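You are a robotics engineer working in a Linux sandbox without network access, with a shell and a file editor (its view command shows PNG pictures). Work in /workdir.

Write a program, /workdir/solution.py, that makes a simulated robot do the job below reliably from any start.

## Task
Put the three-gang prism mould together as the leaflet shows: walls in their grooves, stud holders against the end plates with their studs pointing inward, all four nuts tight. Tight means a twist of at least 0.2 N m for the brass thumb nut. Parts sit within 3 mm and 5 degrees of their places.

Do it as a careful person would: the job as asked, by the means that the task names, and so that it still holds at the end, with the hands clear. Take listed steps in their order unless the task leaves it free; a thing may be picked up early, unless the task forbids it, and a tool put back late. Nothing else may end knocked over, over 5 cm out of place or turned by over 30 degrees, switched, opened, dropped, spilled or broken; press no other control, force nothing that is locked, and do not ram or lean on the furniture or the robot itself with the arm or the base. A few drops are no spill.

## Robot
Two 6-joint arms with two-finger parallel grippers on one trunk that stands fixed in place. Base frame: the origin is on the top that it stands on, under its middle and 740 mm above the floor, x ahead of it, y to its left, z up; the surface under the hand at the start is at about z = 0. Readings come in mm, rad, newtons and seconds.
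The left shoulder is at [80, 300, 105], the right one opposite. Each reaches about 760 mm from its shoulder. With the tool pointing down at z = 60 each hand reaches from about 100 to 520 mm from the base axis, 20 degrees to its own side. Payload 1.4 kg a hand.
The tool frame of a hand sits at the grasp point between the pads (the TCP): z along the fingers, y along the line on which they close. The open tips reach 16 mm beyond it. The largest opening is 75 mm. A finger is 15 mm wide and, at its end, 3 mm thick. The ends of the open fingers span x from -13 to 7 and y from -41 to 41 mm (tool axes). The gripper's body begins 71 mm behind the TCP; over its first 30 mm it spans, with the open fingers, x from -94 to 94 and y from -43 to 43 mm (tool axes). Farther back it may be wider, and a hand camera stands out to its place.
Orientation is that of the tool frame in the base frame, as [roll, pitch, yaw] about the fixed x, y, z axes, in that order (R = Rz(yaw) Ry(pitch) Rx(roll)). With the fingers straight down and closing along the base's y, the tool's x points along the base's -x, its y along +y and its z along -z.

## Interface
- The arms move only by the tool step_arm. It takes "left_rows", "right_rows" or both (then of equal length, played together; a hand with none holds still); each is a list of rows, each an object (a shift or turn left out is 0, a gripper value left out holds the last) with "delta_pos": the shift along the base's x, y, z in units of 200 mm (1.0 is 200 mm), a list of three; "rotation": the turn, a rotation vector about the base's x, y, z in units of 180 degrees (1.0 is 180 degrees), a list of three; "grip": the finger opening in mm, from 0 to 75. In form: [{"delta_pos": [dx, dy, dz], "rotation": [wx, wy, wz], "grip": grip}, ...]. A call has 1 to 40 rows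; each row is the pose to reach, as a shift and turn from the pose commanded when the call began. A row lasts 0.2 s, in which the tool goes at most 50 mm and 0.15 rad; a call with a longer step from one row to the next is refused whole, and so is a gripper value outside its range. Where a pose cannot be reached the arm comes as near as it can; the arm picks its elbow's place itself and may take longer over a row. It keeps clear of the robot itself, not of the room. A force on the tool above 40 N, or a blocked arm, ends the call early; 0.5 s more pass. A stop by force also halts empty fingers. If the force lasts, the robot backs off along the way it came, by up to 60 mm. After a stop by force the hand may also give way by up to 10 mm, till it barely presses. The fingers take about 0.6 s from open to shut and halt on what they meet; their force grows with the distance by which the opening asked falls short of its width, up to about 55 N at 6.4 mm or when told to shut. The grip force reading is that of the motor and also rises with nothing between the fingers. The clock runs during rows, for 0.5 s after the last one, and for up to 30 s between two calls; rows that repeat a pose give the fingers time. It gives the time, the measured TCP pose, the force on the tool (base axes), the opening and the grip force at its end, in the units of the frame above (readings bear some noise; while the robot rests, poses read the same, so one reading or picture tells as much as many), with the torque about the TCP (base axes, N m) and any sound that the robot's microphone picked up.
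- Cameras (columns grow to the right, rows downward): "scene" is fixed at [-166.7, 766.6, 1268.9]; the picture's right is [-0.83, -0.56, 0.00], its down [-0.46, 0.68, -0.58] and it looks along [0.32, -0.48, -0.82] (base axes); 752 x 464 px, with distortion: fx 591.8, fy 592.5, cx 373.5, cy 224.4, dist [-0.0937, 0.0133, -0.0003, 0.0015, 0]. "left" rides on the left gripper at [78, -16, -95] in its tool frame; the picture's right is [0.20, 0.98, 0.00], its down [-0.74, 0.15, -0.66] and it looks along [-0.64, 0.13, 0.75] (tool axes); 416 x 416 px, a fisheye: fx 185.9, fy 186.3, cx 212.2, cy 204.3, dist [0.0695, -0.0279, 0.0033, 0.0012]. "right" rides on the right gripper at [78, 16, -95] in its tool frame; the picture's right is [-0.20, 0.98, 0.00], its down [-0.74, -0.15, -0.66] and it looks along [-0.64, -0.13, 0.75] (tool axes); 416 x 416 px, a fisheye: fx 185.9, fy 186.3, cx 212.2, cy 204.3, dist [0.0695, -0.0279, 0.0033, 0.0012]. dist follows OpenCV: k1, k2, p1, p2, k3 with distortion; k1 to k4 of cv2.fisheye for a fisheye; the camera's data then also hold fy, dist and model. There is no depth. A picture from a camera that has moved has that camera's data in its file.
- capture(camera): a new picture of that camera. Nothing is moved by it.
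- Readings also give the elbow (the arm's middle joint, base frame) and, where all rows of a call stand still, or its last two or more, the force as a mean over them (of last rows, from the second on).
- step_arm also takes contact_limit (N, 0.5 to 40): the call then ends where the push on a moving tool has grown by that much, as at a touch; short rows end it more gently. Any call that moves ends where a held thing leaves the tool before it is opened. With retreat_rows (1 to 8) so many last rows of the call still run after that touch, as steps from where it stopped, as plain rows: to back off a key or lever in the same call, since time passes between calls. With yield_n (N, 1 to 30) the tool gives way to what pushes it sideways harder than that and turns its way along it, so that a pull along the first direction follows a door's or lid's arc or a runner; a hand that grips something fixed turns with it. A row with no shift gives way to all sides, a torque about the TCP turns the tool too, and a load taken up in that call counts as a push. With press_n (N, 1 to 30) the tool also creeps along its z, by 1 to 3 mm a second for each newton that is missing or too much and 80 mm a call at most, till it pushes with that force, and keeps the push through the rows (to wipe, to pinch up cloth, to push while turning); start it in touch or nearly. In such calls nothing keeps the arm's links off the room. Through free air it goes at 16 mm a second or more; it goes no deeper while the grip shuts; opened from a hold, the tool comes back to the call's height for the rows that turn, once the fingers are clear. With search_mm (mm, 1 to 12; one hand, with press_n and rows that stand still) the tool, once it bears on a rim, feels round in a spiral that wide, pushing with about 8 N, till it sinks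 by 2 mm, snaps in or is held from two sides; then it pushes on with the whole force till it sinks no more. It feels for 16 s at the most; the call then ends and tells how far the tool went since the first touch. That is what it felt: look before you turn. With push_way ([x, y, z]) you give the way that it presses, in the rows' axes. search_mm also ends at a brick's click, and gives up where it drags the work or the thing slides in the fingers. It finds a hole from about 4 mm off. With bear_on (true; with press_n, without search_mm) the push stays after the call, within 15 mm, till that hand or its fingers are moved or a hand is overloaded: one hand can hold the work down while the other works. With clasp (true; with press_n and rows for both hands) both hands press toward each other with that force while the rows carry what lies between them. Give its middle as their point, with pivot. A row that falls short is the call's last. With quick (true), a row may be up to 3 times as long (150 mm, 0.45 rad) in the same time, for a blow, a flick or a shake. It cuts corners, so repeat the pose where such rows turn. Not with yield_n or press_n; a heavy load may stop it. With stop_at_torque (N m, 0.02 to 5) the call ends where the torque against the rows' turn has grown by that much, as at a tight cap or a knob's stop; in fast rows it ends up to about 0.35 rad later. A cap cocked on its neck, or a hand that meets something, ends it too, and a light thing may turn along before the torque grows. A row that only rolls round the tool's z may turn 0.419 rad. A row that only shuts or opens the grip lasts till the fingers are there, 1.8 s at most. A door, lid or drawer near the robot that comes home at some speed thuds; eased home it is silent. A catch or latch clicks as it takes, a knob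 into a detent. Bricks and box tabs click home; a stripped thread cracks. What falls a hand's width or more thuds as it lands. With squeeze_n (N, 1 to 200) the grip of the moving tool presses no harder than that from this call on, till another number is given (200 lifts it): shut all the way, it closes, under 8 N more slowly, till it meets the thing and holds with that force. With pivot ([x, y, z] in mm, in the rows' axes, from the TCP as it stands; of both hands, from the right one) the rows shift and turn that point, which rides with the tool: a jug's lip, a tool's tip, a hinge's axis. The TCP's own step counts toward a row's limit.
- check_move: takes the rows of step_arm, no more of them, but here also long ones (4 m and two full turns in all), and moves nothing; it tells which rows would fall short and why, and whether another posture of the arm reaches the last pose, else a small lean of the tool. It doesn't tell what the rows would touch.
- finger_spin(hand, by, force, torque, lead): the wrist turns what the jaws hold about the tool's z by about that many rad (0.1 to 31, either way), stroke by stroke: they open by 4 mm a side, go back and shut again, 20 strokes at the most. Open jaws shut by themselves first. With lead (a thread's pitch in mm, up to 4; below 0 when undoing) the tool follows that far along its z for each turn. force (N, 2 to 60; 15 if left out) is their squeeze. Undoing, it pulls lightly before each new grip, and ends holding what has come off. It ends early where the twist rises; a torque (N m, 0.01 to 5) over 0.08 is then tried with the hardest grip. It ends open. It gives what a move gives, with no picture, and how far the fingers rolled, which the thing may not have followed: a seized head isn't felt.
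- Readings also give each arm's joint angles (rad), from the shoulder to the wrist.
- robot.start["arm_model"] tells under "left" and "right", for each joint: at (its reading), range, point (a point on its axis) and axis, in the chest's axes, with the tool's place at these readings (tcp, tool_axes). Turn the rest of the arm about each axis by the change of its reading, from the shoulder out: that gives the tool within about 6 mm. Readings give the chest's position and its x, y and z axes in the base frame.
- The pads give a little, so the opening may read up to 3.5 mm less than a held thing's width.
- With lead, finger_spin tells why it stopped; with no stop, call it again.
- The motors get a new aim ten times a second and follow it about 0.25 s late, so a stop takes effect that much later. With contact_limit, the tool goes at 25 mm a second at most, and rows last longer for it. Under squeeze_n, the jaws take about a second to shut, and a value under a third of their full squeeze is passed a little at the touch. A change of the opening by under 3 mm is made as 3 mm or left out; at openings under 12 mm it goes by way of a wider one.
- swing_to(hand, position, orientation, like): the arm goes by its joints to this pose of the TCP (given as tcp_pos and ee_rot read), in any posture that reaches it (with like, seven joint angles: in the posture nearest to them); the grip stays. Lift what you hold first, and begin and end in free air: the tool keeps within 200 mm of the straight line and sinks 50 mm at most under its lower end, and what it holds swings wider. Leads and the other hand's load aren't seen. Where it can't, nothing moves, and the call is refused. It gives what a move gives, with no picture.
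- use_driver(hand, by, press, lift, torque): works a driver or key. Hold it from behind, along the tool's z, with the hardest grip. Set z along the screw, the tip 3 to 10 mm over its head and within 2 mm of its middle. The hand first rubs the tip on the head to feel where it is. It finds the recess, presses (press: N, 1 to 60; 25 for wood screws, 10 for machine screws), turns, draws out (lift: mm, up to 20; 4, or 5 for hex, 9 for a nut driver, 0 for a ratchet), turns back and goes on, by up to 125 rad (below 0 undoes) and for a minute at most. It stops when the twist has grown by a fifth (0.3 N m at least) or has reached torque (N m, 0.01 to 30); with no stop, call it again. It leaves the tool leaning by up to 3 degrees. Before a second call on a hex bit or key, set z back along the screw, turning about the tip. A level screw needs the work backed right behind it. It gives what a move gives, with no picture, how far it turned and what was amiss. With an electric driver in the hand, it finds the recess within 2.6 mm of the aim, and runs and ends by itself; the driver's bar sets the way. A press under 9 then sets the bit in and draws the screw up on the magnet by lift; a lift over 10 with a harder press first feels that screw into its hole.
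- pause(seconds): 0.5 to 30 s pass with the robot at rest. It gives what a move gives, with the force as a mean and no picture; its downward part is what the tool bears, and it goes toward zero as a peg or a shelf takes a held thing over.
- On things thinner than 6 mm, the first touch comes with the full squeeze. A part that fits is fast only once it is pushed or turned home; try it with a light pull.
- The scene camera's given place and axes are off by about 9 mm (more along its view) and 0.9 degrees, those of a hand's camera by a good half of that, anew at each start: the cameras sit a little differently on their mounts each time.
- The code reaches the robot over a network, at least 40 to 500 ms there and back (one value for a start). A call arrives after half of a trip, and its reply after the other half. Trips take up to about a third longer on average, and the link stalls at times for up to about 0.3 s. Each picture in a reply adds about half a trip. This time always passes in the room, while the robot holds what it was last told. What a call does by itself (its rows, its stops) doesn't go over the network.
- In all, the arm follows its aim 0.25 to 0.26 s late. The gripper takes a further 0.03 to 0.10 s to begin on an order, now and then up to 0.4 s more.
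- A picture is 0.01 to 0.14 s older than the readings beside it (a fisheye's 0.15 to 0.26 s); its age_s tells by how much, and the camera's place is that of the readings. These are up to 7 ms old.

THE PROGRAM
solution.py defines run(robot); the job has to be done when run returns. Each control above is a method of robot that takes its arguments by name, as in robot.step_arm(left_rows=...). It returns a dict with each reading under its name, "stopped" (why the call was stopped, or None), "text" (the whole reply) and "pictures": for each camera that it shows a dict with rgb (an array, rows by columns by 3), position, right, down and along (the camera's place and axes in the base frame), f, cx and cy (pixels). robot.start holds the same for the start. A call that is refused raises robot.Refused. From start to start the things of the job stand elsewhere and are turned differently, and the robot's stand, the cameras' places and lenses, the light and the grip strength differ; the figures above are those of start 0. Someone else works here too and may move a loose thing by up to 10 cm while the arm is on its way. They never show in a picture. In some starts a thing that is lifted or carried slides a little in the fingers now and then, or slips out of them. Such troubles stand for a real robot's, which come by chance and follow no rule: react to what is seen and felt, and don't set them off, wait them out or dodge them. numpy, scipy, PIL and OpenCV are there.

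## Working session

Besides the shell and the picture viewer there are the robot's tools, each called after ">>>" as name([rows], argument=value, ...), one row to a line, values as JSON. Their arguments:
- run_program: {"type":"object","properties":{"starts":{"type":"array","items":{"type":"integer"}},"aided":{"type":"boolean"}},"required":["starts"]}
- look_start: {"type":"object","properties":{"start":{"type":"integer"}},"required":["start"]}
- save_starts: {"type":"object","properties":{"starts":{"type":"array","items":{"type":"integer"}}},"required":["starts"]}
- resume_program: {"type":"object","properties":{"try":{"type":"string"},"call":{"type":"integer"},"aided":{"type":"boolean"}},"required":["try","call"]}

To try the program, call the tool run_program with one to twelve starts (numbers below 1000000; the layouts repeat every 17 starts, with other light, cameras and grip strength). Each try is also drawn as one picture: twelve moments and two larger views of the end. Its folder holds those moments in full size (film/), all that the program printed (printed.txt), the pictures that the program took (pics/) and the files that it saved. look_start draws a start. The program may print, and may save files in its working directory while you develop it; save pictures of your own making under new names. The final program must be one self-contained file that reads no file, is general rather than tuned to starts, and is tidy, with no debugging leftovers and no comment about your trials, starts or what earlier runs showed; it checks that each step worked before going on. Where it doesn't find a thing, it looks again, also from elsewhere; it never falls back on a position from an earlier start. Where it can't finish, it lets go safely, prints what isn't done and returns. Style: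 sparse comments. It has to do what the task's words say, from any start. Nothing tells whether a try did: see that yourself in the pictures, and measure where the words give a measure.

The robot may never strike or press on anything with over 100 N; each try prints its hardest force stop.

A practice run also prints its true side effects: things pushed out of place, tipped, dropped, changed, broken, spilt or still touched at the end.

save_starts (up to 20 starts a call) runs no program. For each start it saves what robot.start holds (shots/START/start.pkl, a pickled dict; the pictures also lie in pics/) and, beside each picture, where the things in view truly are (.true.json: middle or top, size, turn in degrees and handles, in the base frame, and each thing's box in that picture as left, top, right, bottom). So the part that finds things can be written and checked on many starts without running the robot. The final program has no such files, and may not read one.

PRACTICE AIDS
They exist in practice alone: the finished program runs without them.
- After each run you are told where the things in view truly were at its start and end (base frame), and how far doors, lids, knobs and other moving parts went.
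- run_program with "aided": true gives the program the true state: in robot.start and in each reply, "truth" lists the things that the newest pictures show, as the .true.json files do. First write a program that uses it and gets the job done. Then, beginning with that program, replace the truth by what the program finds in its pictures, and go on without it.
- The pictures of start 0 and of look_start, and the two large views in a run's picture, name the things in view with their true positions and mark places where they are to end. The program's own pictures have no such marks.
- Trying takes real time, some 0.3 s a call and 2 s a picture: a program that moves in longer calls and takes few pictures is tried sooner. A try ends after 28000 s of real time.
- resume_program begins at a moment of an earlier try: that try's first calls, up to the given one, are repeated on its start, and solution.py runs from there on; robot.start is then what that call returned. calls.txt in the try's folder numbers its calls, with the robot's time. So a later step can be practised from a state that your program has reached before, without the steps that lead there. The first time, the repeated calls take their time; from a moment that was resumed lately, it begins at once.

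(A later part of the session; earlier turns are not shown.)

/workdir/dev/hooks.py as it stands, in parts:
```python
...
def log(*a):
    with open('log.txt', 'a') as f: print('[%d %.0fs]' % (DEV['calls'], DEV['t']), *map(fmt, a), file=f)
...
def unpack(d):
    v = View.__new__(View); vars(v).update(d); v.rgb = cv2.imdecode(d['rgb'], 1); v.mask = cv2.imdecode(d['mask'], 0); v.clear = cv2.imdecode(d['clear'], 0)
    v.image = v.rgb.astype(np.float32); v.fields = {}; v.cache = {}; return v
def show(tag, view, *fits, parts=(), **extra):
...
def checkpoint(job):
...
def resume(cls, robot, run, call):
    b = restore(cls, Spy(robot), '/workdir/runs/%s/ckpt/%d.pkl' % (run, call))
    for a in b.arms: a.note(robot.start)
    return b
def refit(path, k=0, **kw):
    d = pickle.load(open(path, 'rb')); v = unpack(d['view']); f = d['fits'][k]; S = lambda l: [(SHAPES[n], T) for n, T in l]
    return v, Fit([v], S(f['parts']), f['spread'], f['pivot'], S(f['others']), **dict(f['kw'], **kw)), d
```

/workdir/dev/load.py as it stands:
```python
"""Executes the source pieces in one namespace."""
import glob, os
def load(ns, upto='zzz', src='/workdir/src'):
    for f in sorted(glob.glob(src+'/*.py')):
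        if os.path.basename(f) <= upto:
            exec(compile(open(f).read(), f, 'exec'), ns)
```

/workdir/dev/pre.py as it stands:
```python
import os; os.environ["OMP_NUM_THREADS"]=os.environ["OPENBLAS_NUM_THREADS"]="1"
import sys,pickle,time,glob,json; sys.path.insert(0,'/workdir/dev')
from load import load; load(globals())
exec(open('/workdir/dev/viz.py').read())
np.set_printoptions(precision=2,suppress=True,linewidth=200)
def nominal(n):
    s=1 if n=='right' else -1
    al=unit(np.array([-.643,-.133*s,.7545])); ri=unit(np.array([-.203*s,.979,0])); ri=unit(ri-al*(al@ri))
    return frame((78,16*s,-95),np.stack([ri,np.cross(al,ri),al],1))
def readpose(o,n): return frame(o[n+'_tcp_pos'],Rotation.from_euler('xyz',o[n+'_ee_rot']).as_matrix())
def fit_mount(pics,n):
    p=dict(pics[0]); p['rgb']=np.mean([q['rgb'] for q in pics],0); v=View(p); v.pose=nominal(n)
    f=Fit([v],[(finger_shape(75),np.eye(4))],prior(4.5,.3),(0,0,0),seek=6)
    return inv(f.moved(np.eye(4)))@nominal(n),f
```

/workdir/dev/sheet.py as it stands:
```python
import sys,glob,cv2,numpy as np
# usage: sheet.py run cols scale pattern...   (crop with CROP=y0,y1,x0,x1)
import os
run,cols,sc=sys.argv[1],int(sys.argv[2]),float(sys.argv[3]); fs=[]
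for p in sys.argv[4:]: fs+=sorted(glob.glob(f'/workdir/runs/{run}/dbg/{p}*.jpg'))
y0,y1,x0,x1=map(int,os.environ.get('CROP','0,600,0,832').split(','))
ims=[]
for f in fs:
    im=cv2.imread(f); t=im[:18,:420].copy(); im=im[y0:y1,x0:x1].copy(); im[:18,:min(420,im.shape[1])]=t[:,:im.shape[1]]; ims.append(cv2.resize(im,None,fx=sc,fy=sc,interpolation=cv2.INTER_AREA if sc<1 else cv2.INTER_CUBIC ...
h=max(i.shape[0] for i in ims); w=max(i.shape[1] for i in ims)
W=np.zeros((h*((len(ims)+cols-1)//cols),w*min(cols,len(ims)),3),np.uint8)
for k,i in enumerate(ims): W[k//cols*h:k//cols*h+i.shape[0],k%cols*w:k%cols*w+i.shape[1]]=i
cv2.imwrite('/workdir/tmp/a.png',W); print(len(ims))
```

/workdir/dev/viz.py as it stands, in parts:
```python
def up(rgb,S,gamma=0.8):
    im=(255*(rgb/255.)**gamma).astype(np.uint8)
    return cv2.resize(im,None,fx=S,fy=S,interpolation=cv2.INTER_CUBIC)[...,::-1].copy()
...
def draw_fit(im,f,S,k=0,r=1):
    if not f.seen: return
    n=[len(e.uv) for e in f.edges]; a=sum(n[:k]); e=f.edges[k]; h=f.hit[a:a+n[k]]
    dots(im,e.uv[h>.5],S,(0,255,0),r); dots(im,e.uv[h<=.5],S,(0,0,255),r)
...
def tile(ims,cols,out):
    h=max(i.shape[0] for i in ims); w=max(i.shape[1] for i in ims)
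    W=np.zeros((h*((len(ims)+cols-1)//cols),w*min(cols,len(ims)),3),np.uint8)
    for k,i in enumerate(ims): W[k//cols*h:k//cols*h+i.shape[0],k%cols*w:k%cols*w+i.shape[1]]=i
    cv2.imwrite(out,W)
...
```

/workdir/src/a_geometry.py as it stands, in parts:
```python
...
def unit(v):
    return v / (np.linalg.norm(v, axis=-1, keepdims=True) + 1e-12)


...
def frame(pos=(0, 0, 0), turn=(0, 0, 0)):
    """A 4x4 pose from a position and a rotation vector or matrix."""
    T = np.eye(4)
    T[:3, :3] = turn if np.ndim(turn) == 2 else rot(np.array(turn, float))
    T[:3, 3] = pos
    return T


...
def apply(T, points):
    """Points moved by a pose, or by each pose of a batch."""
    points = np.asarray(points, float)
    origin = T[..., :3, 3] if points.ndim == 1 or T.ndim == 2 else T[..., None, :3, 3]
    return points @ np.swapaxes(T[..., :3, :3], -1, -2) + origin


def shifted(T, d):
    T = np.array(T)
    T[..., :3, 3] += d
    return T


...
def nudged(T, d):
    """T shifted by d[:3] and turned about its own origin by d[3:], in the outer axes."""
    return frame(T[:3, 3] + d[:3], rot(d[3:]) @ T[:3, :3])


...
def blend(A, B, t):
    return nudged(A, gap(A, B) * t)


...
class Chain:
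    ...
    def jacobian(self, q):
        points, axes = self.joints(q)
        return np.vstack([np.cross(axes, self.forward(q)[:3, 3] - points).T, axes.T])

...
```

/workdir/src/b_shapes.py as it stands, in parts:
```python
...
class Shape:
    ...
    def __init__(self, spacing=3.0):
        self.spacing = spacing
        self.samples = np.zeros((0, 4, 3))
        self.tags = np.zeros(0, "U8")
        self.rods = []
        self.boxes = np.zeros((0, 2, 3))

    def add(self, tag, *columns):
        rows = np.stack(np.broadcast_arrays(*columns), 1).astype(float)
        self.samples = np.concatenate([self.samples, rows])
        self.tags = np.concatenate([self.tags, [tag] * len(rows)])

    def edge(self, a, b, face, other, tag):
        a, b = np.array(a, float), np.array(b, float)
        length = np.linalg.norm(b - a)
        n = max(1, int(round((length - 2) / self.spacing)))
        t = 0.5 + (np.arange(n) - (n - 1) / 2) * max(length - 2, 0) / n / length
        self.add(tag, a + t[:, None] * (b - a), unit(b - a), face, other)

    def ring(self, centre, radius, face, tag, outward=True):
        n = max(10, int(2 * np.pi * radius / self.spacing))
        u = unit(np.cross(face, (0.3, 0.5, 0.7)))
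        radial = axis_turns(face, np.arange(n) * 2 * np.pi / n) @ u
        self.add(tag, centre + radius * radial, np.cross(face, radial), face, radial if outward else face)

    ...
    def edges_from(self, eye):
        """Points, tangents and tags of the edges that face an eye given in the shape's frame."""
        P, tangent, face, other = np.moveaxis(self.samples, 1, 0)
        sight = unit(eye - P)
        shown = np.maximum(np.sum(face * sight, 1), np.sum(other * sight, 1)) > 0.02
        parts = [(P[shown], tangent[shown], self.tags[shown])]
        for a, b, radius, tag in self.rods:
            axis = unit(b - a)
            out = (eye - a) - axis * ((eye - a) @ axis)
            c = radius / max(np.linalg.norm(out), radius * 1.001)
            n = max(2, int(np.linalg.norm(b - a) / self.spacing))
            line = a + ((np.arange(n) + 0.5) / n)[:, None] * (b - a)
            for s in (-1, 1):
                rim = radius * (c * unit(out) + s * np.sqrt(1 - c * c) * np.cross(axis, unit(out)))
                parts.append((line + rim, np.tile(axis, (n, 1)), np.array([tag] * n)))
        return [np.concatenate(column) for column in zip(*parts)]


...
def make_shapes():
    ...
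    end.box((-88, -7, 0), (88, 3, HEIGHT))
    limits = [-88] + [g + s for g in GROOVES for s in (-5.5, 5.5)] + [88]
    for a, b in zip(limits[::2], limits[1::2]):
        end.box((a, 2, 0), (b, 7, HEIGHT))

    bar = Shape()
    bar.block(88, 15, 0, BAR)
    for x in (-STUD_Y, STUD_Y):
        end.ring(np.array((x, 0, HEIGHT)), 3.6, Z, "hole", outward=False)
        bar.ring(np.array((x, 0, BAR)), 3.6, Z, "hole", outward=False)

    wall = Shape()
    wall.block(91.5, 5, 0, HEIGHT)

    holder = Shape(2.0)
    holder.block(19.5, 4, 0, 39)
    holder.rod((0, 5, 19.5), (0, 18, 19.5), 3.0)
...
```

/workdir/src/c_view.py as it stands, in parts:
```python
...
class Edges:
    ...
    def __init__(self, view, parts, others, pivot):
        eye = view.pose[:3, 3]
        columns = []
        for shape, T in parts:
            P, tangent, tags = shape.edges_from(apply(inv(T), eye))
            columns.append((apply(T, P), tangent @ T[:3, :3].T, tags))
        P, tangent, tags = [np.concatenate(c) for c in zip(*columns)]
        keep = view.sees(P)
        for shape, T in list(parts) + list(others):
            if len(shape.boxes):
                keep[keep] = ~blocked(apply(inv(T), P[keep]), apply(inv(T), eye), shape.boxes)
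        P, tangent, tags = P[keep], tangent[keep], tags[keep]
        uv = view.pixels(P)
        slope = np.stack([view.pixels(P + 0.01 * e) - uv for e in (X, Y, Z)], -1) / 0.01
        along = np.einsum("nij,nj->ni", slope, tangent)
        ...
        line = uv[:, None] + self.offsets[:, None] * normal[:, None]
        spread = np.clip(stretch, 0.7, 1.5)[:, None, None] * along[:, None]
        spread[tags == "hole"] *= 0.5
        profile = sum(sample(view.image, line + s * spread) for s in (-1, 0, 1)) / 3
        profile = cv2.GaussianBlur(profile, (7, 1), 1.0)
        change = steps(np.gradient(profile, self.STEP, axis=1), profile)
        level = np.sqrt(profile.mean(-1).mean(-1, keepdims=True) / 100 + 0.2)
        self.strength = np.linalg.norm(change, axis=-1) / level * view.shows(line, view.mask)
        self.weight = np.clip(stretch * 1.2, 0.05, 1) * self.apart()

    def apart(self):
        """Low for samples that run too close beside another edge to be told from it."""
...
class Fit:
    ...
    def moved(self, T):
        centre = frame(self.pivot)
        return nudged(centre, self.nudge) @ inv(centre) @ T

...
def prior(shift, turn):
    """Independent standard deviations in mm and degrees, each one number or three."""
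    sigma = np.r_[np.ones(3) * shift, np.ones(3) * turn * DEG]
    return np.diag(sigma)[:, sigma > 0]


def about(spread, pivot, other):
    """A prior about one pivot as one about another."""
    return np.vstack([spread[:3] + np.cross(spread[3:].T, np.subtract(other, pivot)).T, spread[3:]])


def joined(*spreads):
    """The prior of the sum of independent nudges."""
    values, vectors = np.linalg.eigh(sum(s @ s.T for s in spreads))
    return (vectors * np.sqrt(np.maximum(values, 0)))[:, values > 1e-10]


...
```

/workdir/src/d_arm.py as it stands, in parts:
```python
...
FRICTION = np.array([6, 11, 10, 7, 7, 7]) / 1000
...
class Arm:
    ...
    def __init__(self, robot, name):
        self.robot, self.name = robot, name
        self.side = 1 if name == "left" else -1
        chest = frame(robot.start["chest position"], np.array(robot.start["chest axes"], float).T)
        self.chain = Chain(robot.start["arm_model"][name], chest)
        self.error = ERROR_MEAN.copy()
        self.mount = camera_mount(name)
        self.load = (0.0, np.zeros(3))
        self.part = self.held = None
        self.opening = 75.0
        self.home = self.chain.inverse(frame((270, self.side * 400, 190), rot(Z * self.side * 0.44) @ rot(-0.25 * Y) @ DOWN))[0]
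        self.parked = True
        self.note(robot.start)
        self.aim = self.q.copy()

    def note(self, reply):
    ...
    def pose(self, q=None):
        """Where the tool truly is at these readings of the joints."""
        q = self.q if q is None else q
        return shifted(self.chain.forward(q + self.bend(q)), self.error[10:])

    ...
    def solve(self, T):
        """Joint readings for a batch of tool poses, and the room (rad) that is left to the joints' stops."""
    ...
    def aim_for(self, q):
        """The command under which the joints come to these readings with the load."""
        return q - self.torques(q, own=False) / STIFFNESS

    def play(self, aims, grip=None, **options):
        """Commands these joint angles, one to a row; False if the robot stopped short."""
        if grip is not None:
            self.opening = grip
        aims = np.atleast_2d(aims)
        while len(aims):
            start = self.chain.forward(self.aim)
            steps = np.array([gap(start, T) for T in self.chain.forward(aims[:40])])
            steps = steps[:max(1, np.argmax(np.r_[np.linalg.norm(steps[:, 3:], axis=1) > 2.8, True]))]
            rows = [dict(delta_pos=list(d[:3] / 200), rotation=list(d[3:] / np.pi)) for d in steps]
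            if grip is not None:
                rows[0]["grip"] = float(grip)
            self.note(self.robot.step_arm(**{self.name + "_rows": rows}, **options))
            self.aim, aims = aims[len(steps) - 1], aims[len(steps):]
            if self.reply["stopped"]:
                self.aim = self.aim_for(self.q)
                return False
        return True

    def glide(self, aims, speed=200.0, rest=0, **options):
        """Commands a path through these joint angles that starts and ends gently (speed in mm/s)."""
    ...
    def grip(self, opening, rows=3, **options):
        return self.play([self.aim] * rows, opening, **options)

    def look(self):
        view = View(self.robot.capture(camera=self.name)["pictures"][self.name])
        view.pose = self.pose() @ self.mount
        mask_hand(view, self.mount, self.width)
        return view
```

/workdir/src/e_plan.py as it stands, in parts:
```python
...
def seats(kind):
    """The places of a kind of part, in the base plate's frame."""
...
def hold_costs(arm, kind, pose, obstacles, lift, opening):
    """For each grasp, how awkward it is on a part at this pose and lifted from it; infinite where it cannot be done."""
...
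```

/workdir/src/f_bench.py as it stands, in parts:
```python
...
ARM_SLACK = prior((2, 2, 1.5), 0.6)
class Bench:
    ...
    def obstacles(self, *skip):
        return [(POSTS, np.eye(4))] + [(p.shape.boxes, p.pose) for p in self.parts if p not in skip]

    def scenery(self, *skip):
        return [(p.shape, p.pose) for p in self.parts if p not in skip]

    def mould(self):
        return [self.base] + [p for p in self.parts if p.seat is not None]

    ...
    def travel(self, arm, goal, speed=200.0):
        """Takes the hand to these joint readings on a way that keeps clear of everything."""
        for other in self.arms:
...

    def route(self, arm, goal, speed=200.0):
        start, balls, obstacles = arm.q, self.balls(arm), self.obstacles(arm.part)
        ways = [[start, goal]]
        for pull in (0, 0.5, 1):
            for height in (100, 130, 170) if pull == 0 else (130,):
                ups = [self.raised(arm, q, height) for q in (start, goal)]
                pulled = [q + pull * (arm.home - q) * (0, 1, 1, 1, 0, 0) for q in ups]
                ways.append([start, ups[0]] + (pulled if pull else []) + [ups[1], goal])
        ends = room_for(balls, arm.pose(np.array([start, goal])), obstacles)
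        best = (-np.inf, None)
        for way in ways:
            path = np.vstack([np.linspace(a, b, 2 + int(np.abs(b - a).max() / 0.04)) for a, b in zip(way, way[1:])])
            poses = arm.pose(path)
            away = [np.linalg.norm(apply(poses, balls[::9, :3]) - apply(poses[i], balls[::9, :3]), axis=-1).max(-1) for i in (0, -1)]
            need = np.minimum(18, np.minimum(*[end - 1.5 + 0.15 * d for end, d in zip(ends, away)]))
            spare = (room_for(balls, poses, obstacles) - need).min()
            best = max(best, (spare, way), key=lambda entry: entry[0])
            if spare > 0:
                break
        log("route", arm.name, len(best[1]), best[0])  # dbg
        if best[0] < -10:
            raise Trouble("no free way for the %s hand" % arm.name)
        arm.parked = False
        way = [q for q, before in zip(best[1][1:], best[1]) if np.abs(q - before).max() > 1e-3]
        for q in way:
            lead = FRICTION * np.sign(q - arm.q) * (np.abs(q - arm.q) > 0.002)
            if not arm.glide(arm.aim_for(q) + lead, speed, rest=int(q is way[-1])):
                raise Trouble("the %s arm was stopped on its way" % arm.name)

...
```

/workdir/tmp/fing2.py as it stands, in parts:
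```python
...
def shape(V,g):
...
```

View /workdir/tmp/a.png

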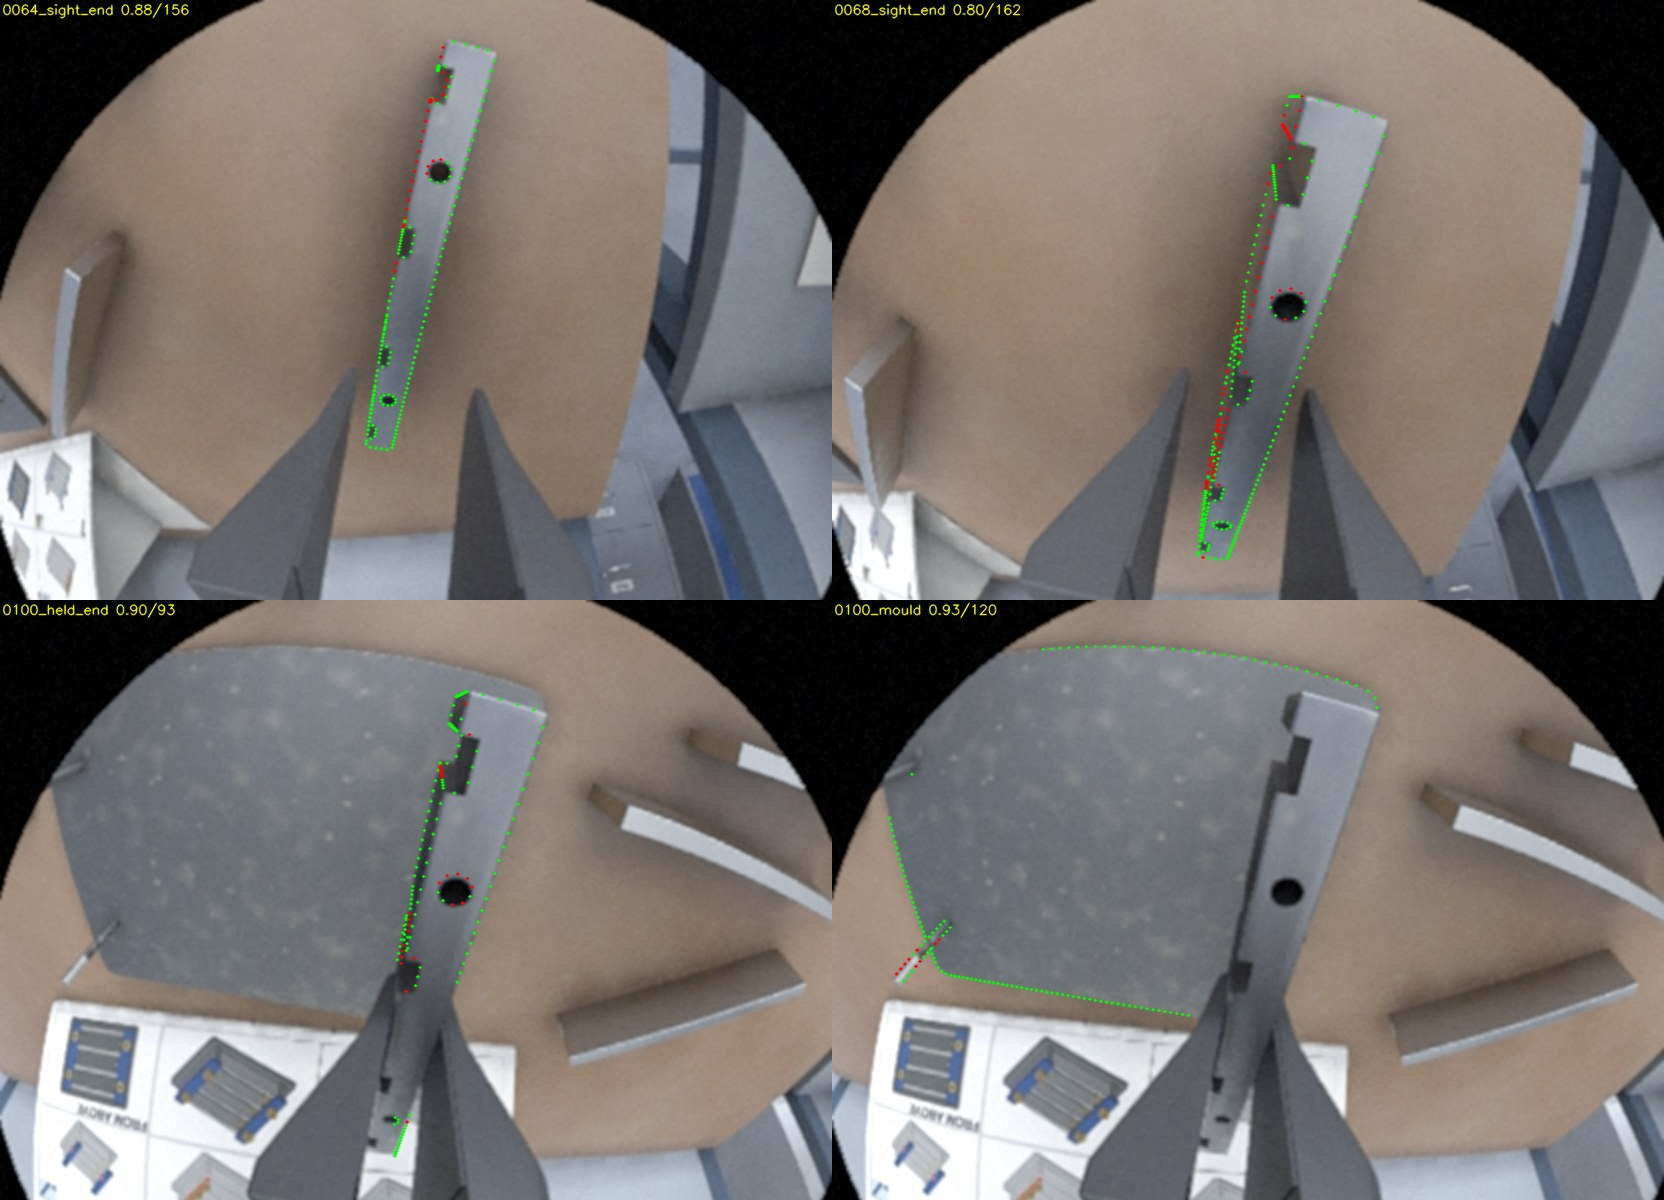

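```bash
cd /workdir; python3 - <<'E'
import re
p='src/b_shapes.py'; s=open(p).read()
s=s.replace('''        self.tags = np.zeros(0, "U8")
''','''        self.tags = np.zeros(0, "U8")
        self.weights = np.zeros(0)
''')
s=s.replace('''    def add(self, tag, *columns):
        rows = np.stack(np.broadcast_arrays(*columns), 1).astype(float)
''','''    def add(self, tag, weight, *columns):
        rows = np.stack(np.broadcast_arrays(*columns), 1).astype(float)
        self.weights = np.r_[self.weights, [weight] * len(rows)]
''')
s=s.replace('''        self.add(tag, a + t[:, None] * (b - a), unit(b - a), face, other)''','''        self.add(tag, np.clip(np.sqrt(20 / n), 0.5, 2), a + t[:, None] * (b - a), unit(b - a), face, other)''')
s=s.replace('''        self.add(tag, centre + radius''','''        self.add(tag, 1 if outward else 2, centre + radius''')
s=s.replace('''        """Points, tangents and tags of the edges that face an eye given in the shape's frame."""''','''        """Points, tangents, tags and weights of the edges that face an eye given in the shape's frame."""''')
s=s.replace('''        shown = np.maximum(np.sum(face * sight, 1), np.sum(other * sight, 1)) > 0.02
        parts = [(P[shown], tangent[shown], self.tags[shown])]''','''        facing = np.maximum(np.sum(face * sight, 1), np.sum(other * sight, 1))
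        weights = self.weights * np.clip(facing / 0.3, 0, 1) * np.where(self.tags == "foot", 0.6, 1)
        parts = [[column[facing > 0.05] for column in (P, tangent, self.tags, weights)]]''')
s=s.replace('''np.array([tag] * n)))''','''np.array([tag] * n), np.full(n, min(1, 1.5 * np.sqrt(1 - c * c)))))''')
open(p,'w').write(s)
p='src/c_view.py'; s=open(p).read()
s=s.replace('''            P, tangent, tags = shape.edges_from(apply(inv(T), eye))
            columns.append((apply(T, P), tangent @ T[:3, :3].T, tags))
        P, tangent, tags = [np.concatenate(c) for c in zip(*columns)]''','''            P, tangent, tags, weight = shape.edges_from(apply(inv(T), eye))
            columns.append((apply(T, P), tangent @ T[:3, :3].T, tags, weight))
        P, tangent, tags, weight = [np.concatenate(c) for c in zip(*columns)]''')
s=s.replace("self.weight = np.clip(stretch * 1.2, 0.05, 1) * self.apart()","self.weight = weight[keep] * np.clip(stretch * 1.2, 0.05, 1) * self.apart()")
open(p,'w').write(s)
E
cat > tmp/v.py <<'E'
exec(open('/workdir/dev/pre.py').read()); exec(open('/workdir/dev/hooks.py').read())
ims=[]
for f in sorted(glob.glob('runs/007_start0/dbg/*_end.pkl'))+sorted(glob.glob('runs/008_start0/dbg/*_end.pkl')):
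    v,F,d=refit(f); T=F.moved(d['fits'][0]['parts'][0][1]); e=F.edges[0]
    L=apply(inv(T),F.points); C=inv(v.pose)@T
    out=np.zeros_like(L); 
    def res(m,dirn):
        # signed residual in mm along dirn (part frame)
        j=e.jacobian[:,:3]@(T[:3,:3]@np.array(dirn,float).T); j=j if j.ndim==1 else np.diag(j)
        m=m&(np.abs(F.miss)<2.5)
        return np.median((F.miss/j)[m]) if m.any() else np.nan
    top=F.tags=='top'; h=F.tags=='hole'
    hc=np.c_[L[:,0]-50*np.sign(L[:,0]),L[:,1],0*L[:,0]]
    print(f[-18:-4],'%.2f'%F.support,C[:3,3],'back %.2f front %.2f'%(res(top&(L[:,1]<-6.9),(0,-1,0)),res(top&(L[:,1]>6.9),(0,1,0))),'end %.2f'%res(top&(abs(L[:,0])>87.9),np.c_[np.sign(L[:,0]),0*L[:,:2]]),'hole r %.2f'%res(h,unit(hc)))
    if len(ims)<6 and ('sight' in f or '0076' in f or '0100' in f or '0106' in f):
        im=up(v.rgb,3); draw_fit(im,F,3); ims.append(im[:900,450:900])
tile(ims,6,'tmp/a.png')
E
python3 tmp/v.py
```

```text
Traceback (most recent call last):
  File "/workdir/tmp/v.py", line 4, in <module>
    v,F,d=refit(f); T=F.moved(d['fits'][0]['parts'][0][1]); e=F.edges[0]
          ~~~~~^^^
  File "<string>", line 79, in refit
  File "<string>", line 13, in unpack
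KeyError: 'clear'
```

```bash
cd /workdir; sed -i "s/v.clear = cv2.imdecode(d\['clear'\], 0)/v.clear = cv2.imdecode(d.get('clear', d['mask']), 0); v.hand = d.get('hand', [])/" dev/hooks.py; python3 tmp/v.py
```

```text
0064_sight_end 0.92 [ -5.62 -66.5  159.68] back -0.24 front -0.12 end 0.01 hole r -0.55
0066_sight_end 0.96 [ -0.93 -41.58 158.85] back -0.17 front -0.34 end -0.01 hole r -0.51
0068_sight_end 0.78 [ -3.23 -16.37 135.3 ] back -0.32 front -0.38 end 0.00 hole r -0.34
/0071_held_end 0.73 [ -3.33 -14.25 132.99] back -0.48 front -0.51 end 0.02 hole r -0.21
/0076_held_end 0.84 [ -3.52 -15.67 135.68] back 0.01 front -0.07 end -0.02 hole r -0.28
/0078_held_end 0.84 [ -3.54 -15.76 135.71] back 0.05 front -0.07 end -0.02 hole r -0.22
/0080_held_end 0.82 [ -3.57 -15.77 135.79] back -0.02 front -0.02 end -0.00 hole r -0.25
/0082_held_end 0.86 [ -3.51 -15.75 135.69] back 0.05 front -0.10 end -0.01 hole r -0.22
/0084_held_end 0.82 [ -3.55 -15.77 135.71] back 0.05 front -0.05 end -0.02 hole r -0.25
/0086_held_end 0.86 [ -3.56 -15.73 135.8 ] back 0.05 front -0.05 end -0.03 hole r -0.25
/0088_held_end 0.81 [ -3.54 -18.54 137.58] back -0.10 front -0.09 end 0.01 hole r -0.26
/0090_held_end 0.76 [ -3.63 -18.36 138.58] back 0.00 front -0.07 end -0.01 hole r -0.23
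/0092_held_end 0.87 [ -3.54 -18.61 137.46] back -0.10 front -0.11 end 0.02 hole r -0.29
/0094_held_end 0.83 [ -3.54 -18.6  137.58] back -0.01 front -0.23 end 0.02 hole r -0.24
/0096_held_end 0.83 [ -3.56 -18.63 137.53] back -0.07 front -0.16 end 0.03 hole r -0.27
/0098_held_end 0.83 [ -3.52 -18.66 137.55] back -0.02 front -0.26 end 0.02 hole r -0.26
/0100_held_end 0.82 [ -3.53 -18.63 137.6 ] back -0.10 front -0.06 end 0.03 hole r -0.21
/0101_held_end 0.81 [ -3.58 -16.89 137.18] back -0.09 front -0.11 end -0.02 hole r -0.26
/0102_held_end 0.76 [ -3.5  -17.16 135.96] back -0.07 front -0.10 end 0.04 hole r -0.28
/0104_held_end 0.86 [ -3.77 -16.05 136.91] back -0.09 front -0.08 end 0.01 hole r -0.20
/0106_held_end 0.89 [ -3.74 -16.04 136.86] back -0.08 front -0.08 end 0.00 hole r -0.21
```

```bash
cd /workdir; sed -i 's/, 3.6, Z, "hole"/, 3.3, Z, "hole"/' src/b_shapes.py; python3 tmp/v.py
```

```text
0064_sight_end 0.92 [ -5.61 -66.48 159.65] back -0.25 front -0.09 end 0.01 hole r -0.25
0066_sight_end 0.95 [ -0.91 -41.45 158.67] back -0.21 front -0.33 end -0.08 hole r -0.20
0068_sight_end 0.78 [ -3.21 -16.28 135.09] back -0.35 front -0.43 end -0.00 hole r -0.03
/0071_held_end 0.76 [ -3.22 -14.19 132.81] back -0.52 front -0.53 end 0.02 hole r -0.00
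/0076_held_end 0.88 [ -3.47 -15.74 135.85] back -0.10 front -0.11 end -0.02 hole r 0.01
/0078_held_end 0.76 [ -3.38 -16.01 134.55] back -0.03 front -0.17 end 0.03 hole r -0.02
/0080_held_end 0.78 [ -3.4  -16.   134.49] back -0.09 front -0.12 end 0.04 hole r 0.04
/0082_held_end 0.92 [ -3.46 -15.8  135.75] back 0.02 front -0.09 end -0.02 hole r 0.01
/0084_held_end 0.81 [ -3.39 -16.01 134.52] back -0.06 front -0.19 end 0.05 hole r 0.01
/0086_held_end 0.86 [ -3.49 -15.77 135.62] back 0.00 front -0.07 end -0.01 hole r 0.03
/0088_held_end 0.81 [ -3.49 -18.66 137.57] back -0.18 front -0.12 end 0.00 hole r 0.03
/0090_held_end 0.81 [ -3.38 -18.67 137.59] back -0.10 front -0.16 end 0.01 hole r -0.03
/0092_held_end 0.84 [ -3.47 -18.63 137.49] back -0.11 front -0.15 end 0.01 hole r 0.03
/0094_held_end 0.78 [ -3.47 -18.65 137.57] back -0.07 front -0.26 end 0.01 hole r 0.04
/0096_held_end 0.80 [ -3.48 -18.66 137.51] back -0.13 front -0.23 end 0.01 hole r -0.02
/0098_held_end 0.83 [ -3.48 -18.68 137.54] back -0.08 front -0.25 end 0.02 hole r 0.02
/0100_held_end 0.85 [ -3.44 -18.7  137.54] back -0.14 front -0.12 end 0.02 hole r 0.01
/0101_held_end 0.88 [ -3.51 -16.93 137.2 ] back -0.15 front -0.12 end -0.02 hole r -0.02
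/0102_held_end 0.83 [ -3.55 -16.94 136.93] back -0.02 front -0.03 end -0.01 hole r 0.01
/0104_held_end 0.81 [ -3.64 -16.19 135.83] back -0.15 front -0.19 end 0.03 hole r -0.06
/0106_held_end 0.89 [ -3.75 -16.07 136.95] back -0.06 front -0.09 end -0.00 hole r 0.04
```

View /workdir/tmp/a.png

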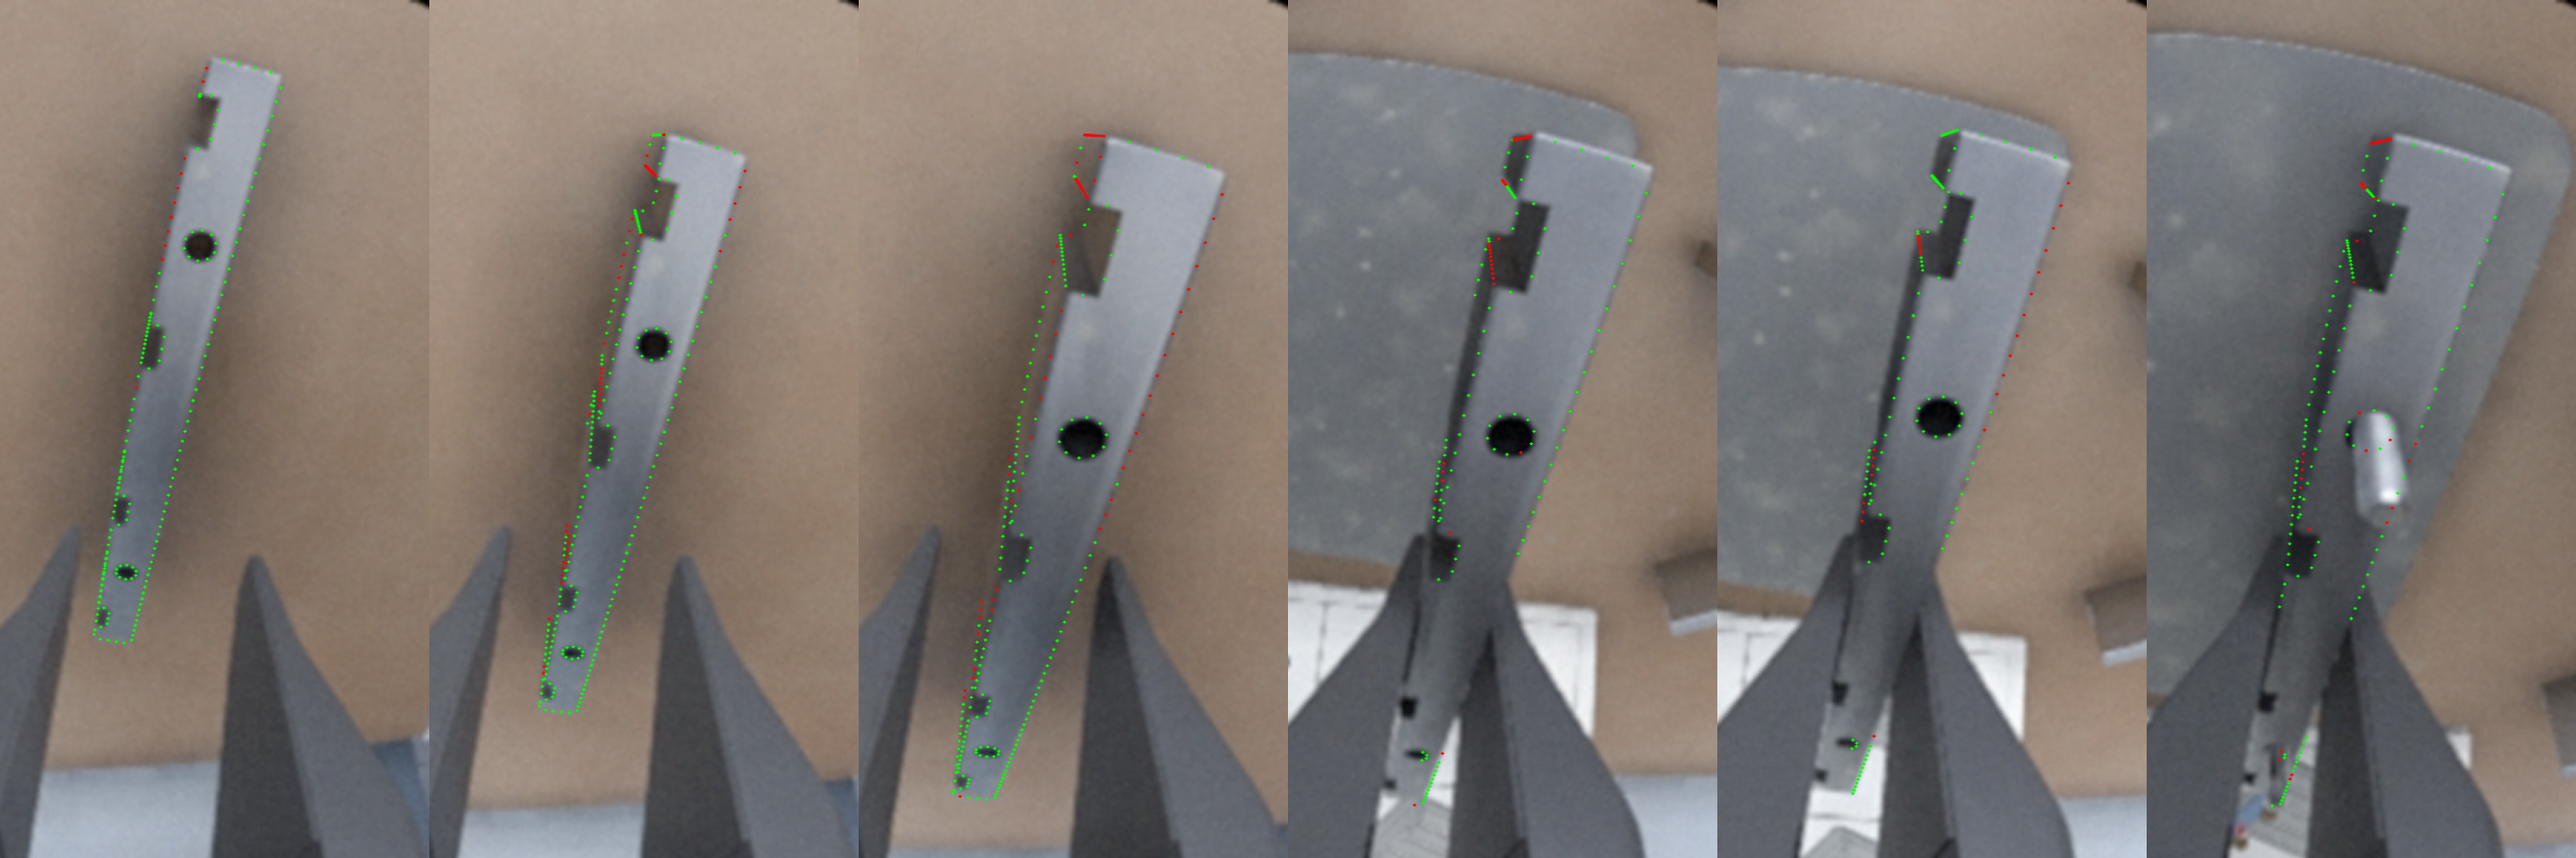

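```bash
cd /workdir; python3 - <<'E'
p='src/b_shapes.py'; s=open(p).read()
s=s.replace('''        self.add(tag, np.clip(np.sqrt(20 / n), 0.5, 2), a + t[:, None] * (b - a), unit(b - a), face, other)''',
'''        bevel = 0.15 * (face + other) * (tag != "finger")
        self.add(tag, np.clip(np.sqrt(20 / n), 0.5, 2), a + t[:, None] * (b - a) - bevel, unit(b - a), face, other)''')
open(p,'w').write(s)
p='src/d_arm.py'; s=open(p).read()
s=s.replace('''                self.aim = self.aim_for(self.q)
                return False''','''                self.aim = self.q.copy()
                return False''')
s=s.replace('''    def play(self''','''    def drag(self, q):
        """How far the joints trail their command by friction."""
        return FRICTION + 0.15 * np.abs(self.aim_for(q) - q)

    def play(self''')
open(p,'w').write(s)
p='src/f_bench.py'; s=open(p).read()
s=s.replace("lead = FRICTION * np.sign(q - arm.q)","lead = arm.drag(q) * np.sign(q - arm.q)")
open(p,'w').write(s)
E
cat > src/g_handle.py <<'E'


# ---------------------------------------------------------------- taking hold and letting go

class Handler(Bench):
    def reach(self, arm, T, speed=80.0, tries=3, within=0.8, **options):
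        """Brings the tool straight to a nearby pose, making up for friction."""
        goal = arm.solve(T)[0]
        lever = np.linalg.norm(arm.chain.jacobian(goal)[:3], axis=0) + 90
        for attempt in range(tries):
            miss = goal - arm.q
            way, drag = np.sign(miss), arm.drag(goal)
            off = np.abs(miss) * lever > within / 2
            if np.abs(miss * lever).max() < within:
                break
            if np.abs(miss * lever).max() > 12:
                path = arm.solve(np.array([blend(arm.pose(), T, t) for t in (0.25, 0.5, 0.75, 1)]))[0]
                arm.glide(arm.aim_for(path) + 0.9 * drag * way * off, speed, rest=1, **options)
            else:
                lag = (arm.aim - arm.aim_for(arm.q)) * way
                arm.play([arm.aim + off * (miss + way * np.where(lag > 0.6 * drag, 0, 0.9 * drag - lag))] * 2, **options)
            d = gap(arm.pose(), T)  # dbg
            log("  reach", d[:3], d[3:] / DEG, ((goal - arm.q) * 1000).round(1), ((arm.aim - arm.aim_for(arm.q)) * 1000).round())  # dbg
            if arm.reply["stopped"]:
                break
        return gap(arm.pose(), T)

    def sight(self, arm, part, shift, turn):
        """A resting part's pose as this arm sees it, or None if it is not where it was thought to be."""
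        view, centre = arm.look(), part.pose[:3, 3]
        spread = joined(about(ARM_SLACK, arm.pose()[:3, 3], centre), prior((shift, shift, 0), (0, 0, turn)))
        fit = Fit([view], [(part.shape, part.pose)], spread, centre, self.scenery(part), seek=4)
        show("sight " + part.kind, view, fit)  # dbg
        log("sight", part.kind, fit.nudge[:3], fit.nudge[3:] / DEG, fit.support, fit.seen)  # dbg
        if fit.support < 0.6 or fit.seen < 15:
            return None
        part.pose = nudged(part.pose, fit.nudge * (1, 1, 0, 0, 0, 1))
        return fit.moved(nudged(part.pose, -fit.nudge * (1, 1, 0, 0, 0, 1)))

    def pick(self, arm, part, grasp):
        K = KINDS[part.kind]
        over = Z * (part.shape.boxes[:, 1, 2].max() - K.tips + 10)
        arm.grip(K.opening, 1)
        self.travel(arm, arm.solve(shifted(part.pose @ grasp, over + 12 * Z))[0])
        seen = self.sight(arm, part, 6, 3)
        self.reach(arm, shifted(seen @ grasp, over), tries=1)
        seen = self.sight(arm, part, 1.5, 1)
        self.reach(arm, seen @ grasp, within=1.5)
        seen = self.sight(arm, part, 1, 1)
        log("before closing", gap(arm.pose(), seen @ grasp)[:3])  # dbg
        arm.grip(0, 4)
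        log("closed", arm.width, arm.reply[arm.name + "_grasp_force"])  # dbg
        arm.part, arm.held = part, inv(arm.pose()) @ seen
        arm.load = (K.mass, apply(arm.held, part.shape.boxes.mean((0, 1))))
        self.reach(arm, shifted(arm.pose(), 25 * Z), 50, tries=1)
        self.sight_held(arm, arm.look())

    def sight_held(self, arm, view):
        part, tool = arm.part, arm.pose()
        R = np.kron(np.eye(2), tool[:3, :3])
        fit = Fit([view], [(part.shape, tool @ arm.held)], R @ prior((2, 1.2, 2), (0.6, 1.5, 0.6)), tool[:3, 3])
        arm.held = inv(tool) @ fit.moved(tool @ arm.held)
        d = R.T @ fit.nudge  # dbg
        log("held", d[:3], d[3:] / DEG, fit.support, fit.seen, "at", arm.held[:3, 3])  # dbg
        show("held " + part.kind, view, fit)  # dbg
        return fit

    def sight_mould(self, arm, view, last=None, slack=1.0):
        """The base plate's pose as this arm sees it."""
        tool = arm.pose()
        move = np.eye(4) if last is None else last @ inv(self.base.pose)
        held = [(arm.part.shape, tool @ arm.held)] if arm.part else []
        fit = Fit([view], [(p.shape, move @ p.pose) for p in self.mould()], slack * ARM_SLACK, tool[:3, 3],
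                  self.scenery(arm.part, *self.mould()) + held)
        log("mould", fit.nudge[:3], fit.nudge[3:] / DEG, fit.support, fit.seen)  # dbg
        show("mould", view, fit)  # dbg
        return fit.moved(move @ self.base.pose)

    def offset(self, arm, seat, base=None, slack=1.0):
        view = arm.look()
        self.sight_held(arm, view)
        base = self.sight_mould(arm, view, base, slack)
        d = gap(seat, inv(base) @ arm.pose() @ arm.held)
        log("OFFSET", d[:3], d[3:] / DEG, arm.force)  # dbg
        return base, d

    def line_up(self, arm, seat, height):
        self.travel(arm, arm.solve(shifted(self.base.pose @ seat, Z * (height + 16)) @ inv(arm.held))[0], 150)
        base, d = self.offset(arm, seat)
        for _ in range(4):
            self.reach(arm, base @ shifted(seat, Z * (height + 3)) @ inv(arm.held))
            base, d = self.offset(arm, seat, base, 0.5)
            if np.linalg.norm(d[:2]) + 80 * abs(d[5]) < 0.8:
                break
        return base

    def let_go(self, arm, opening):
        arm.grip(opening, 3)
        arm.part, arm.load = None, (0.0, np.zeros(3))
E
cat > solution.py <<'E'
exec(open('/workdir/dev/pre.py').read())
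exec(open('/workdir/dev/hooks.py').read())

def best(b, part, seat, arms=None):
    K = KINDS[part.kind]; out = []
    for a in arms or b.arms:
        c1 = hold_costs(a, part.kind, part.pose, b.obstacles(part), 30, K.opening)
        for flip in ((0, np.pi) if part.kind in ('wall', 'bar') else (0,)):
            S = seat @ frame(turn=Z * flip)
            c = c1 + hold_costs(a, part.kind, b.base.pose @ S, b.obstacles(part), K.lift, K.width + 6)
            out.append((c.min(), a, K.grasps[c.argmin()], S))
    return min(out, key=lambda e: e[0])

def finish(b, a, S, B):
    a.play([a.aim] * 2, press_n=8, search_mm=4, push_way=[0, 0, -1])
    B, d = b.offset(a, S, B)
    p = a.part; p.seat = S; p.pose = b.base.pose @ S
    if d[2] > 4: checkpoint(b); return False
    b.let_go(a, KINDS[p.kind].width + 10); b.reach(a, shifted(a.pose(), 45 * Z), tries=1); checkpoint(b); return True

def run(robot):
    b = resume(Handler, robot, '007_start0', 100); a = b.arms[0]
    finish(b, a, seats('end')[0], None)
    for kind, S, h in [('end', seats('end')[1], 58)] + [('wall', s, 40) for s in seats('wall')]:
        c, a, g, S, p = min([best(b, p, S) + (p,) for p in b.parts if p.kind == kind and p.seat is None], key=lambda e: e[0])
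        log('PLAN', kind, c, a.name, p.pose[:3, 3], g[:3, 2])
        b.pick(a, p, g); B = b.line_up(a, S, h); checkpoint(b)
        if not finish(b, a, S, B): return
E
```

```text
(no output)
```

>>> resume_program(try="007_start0", call=100)

```text
start 0: the program crashed; ended at 161 s after 9 calls; force stops 0; side effects: gang wall is still touched; picture: runs/009_start0/film.png
truly, at the start (base frame, mm): studded base plate middle [385.0, -34.0, 34.0], turned -96.0 degrees; grooved end plate middle [460.0, 462.0, 20.0], turned 65.0 degrees; grooved end plate middle [245.0, 380.0, 20.0], turned -90.0 degrees; mould wall middle [199.0, 246.0, 20.0], turned -115.0 degrees; mould wall middle [278.0, 263.0, 20.0], turned -80.0 degrees; mould wall middle [338.0, 222.0, 20.0], turned -91.0 degrees; mould wall middle [442.0, 245.0, 20.0], turned 120.0 degrees; brass stud holder middle [244.0, -222.0, 28.0], turned -93.0 degrees; brass stud holder middle [241.0, -282.0, 28.0], turned -93.0 degrees; brass stud holder middle [238.0, -342.0, 28.0], turned -93.0 degrees; brass stud holder middle [316.0, -211.0, 28.0], turned 87.0 degrees; brass stud holder middle [313.0, -271.0, 28.0], turned 87.0 degrees; brass stud holder middle [310.0, -331.0, 28.0], turned 87.0 degrees; blue clamp bar middle [388.0, -407.0, 5.0], turned -91.0 degrees; blue clamp bar middle [295.0, -561.0, 5.0], turned 117.0 degrees; brass thumb nut middle [138.0, 49.0, 8.0], turned 83.0 degrees
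truly, at the end (base frame, mm): studded base plate middle [387.0, -19.0, 34.0], turned -95.0 degrees; grooved end plate middle [396.0, 75.0, 30.0], turned 85.0 degrees; grooved end plate middle [244.0, 406.0, 7.0], turned 99.0 degrees; mould wall middle [199.0, 246.0, 20.0], turned -115.0 degrees; mould wall middle [278.0, 263.0, 20.0], turned -80.0 degrees; mould wall middle [338.0, 222.0, 20.0], turned -91.0 degrees; mould wall middle [442.0, 245.0, 20.0], turned 120.0 degrees; brass stud holder middle [244.0, -222.0, 28.0], turned -93.0 degrees; brass stud holder middle [241.0, -282.0, 28.0], turned -93.0 degrees; brass stud holder middle [238.0, -342.0, 28.0], turned -93.0 degrees; brass stud holder middle [316.0, -211.0, 28.0], turned 87.0 degrees; brass stud holder middle [313.0, -271.0, 28.0], turned 87.0 degrees; brass stud holder middle [310.0, -331.0, 28.0], turned 87.0 degrees; blue clamp bar middle [388.0, -407.0, 5.0], turned -91.0 degrees; blue clamp bar middle [295.0, -561.0, 5.0], turned 117.0 degrees; brass thumb nut middle [138.0, 49.0, 8.0], turned 83.0 degrees
Traceback (most recent call last):
  File "solution.py", line 27, in run
    b.pick(a, p, g); B = b.line_up(a, S, h); checkpoint(b)
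    ~~~~~~^^^^^^^^^
  File "/workdir/src/g_handle.py", line 46, in pick
    self.reach(arm, shifted(seen @ grasp, over), tries=1)
                            ~~~~~^~~~~~~
ValueError: matmul: Input operand 0 does not have enough dimensions (has 0, gufunc core with signature (n?,k),(k,m?)->(n?,m?) requires 1)
```

```bash
cd /workdir; cut -c1-400 runs/009_start0/log.txt; python3 dev/sheet.py 009_start0 3 0.7 01
```

```text
[101 149s] TEXT the left tool went since the first touch: [1.0, 1.7, -57.6]
[102 149s] held [ 0.29 -0.16  1.31] [ 0.3  -2.28  0.22] 0.87 102.53 at [ 0.23 -0.31 30.78]
[102 149s] mould [-1.74  1.89 -2.24] [0.36 0.78 0.03] 0.89 107.53
[102 149s] OFFSET [ 0.04 -2.29 -1.2 ] [-1.33  0.21 -0.44] [-9.1  6.5 -4.6]
[104 154s]   reach [-5.89  3.05 59.92] [-0.21 -1.07  0.02] [   4.5  -63.2 -135.6  181.1    7.6    4.4] [   4.  -73. -145.  187.    8.    4.]
[104 154s] CHECKPOINT 104
[104 154s] PLAN end inf left [245. 380.   0.] [ 0.67  0.   -0.74]
[105 156s] route left 4 -2.38
[109 161s] sight end [0. 0. 0.] [0. 0. 0.] 0.00 0.00
3
```

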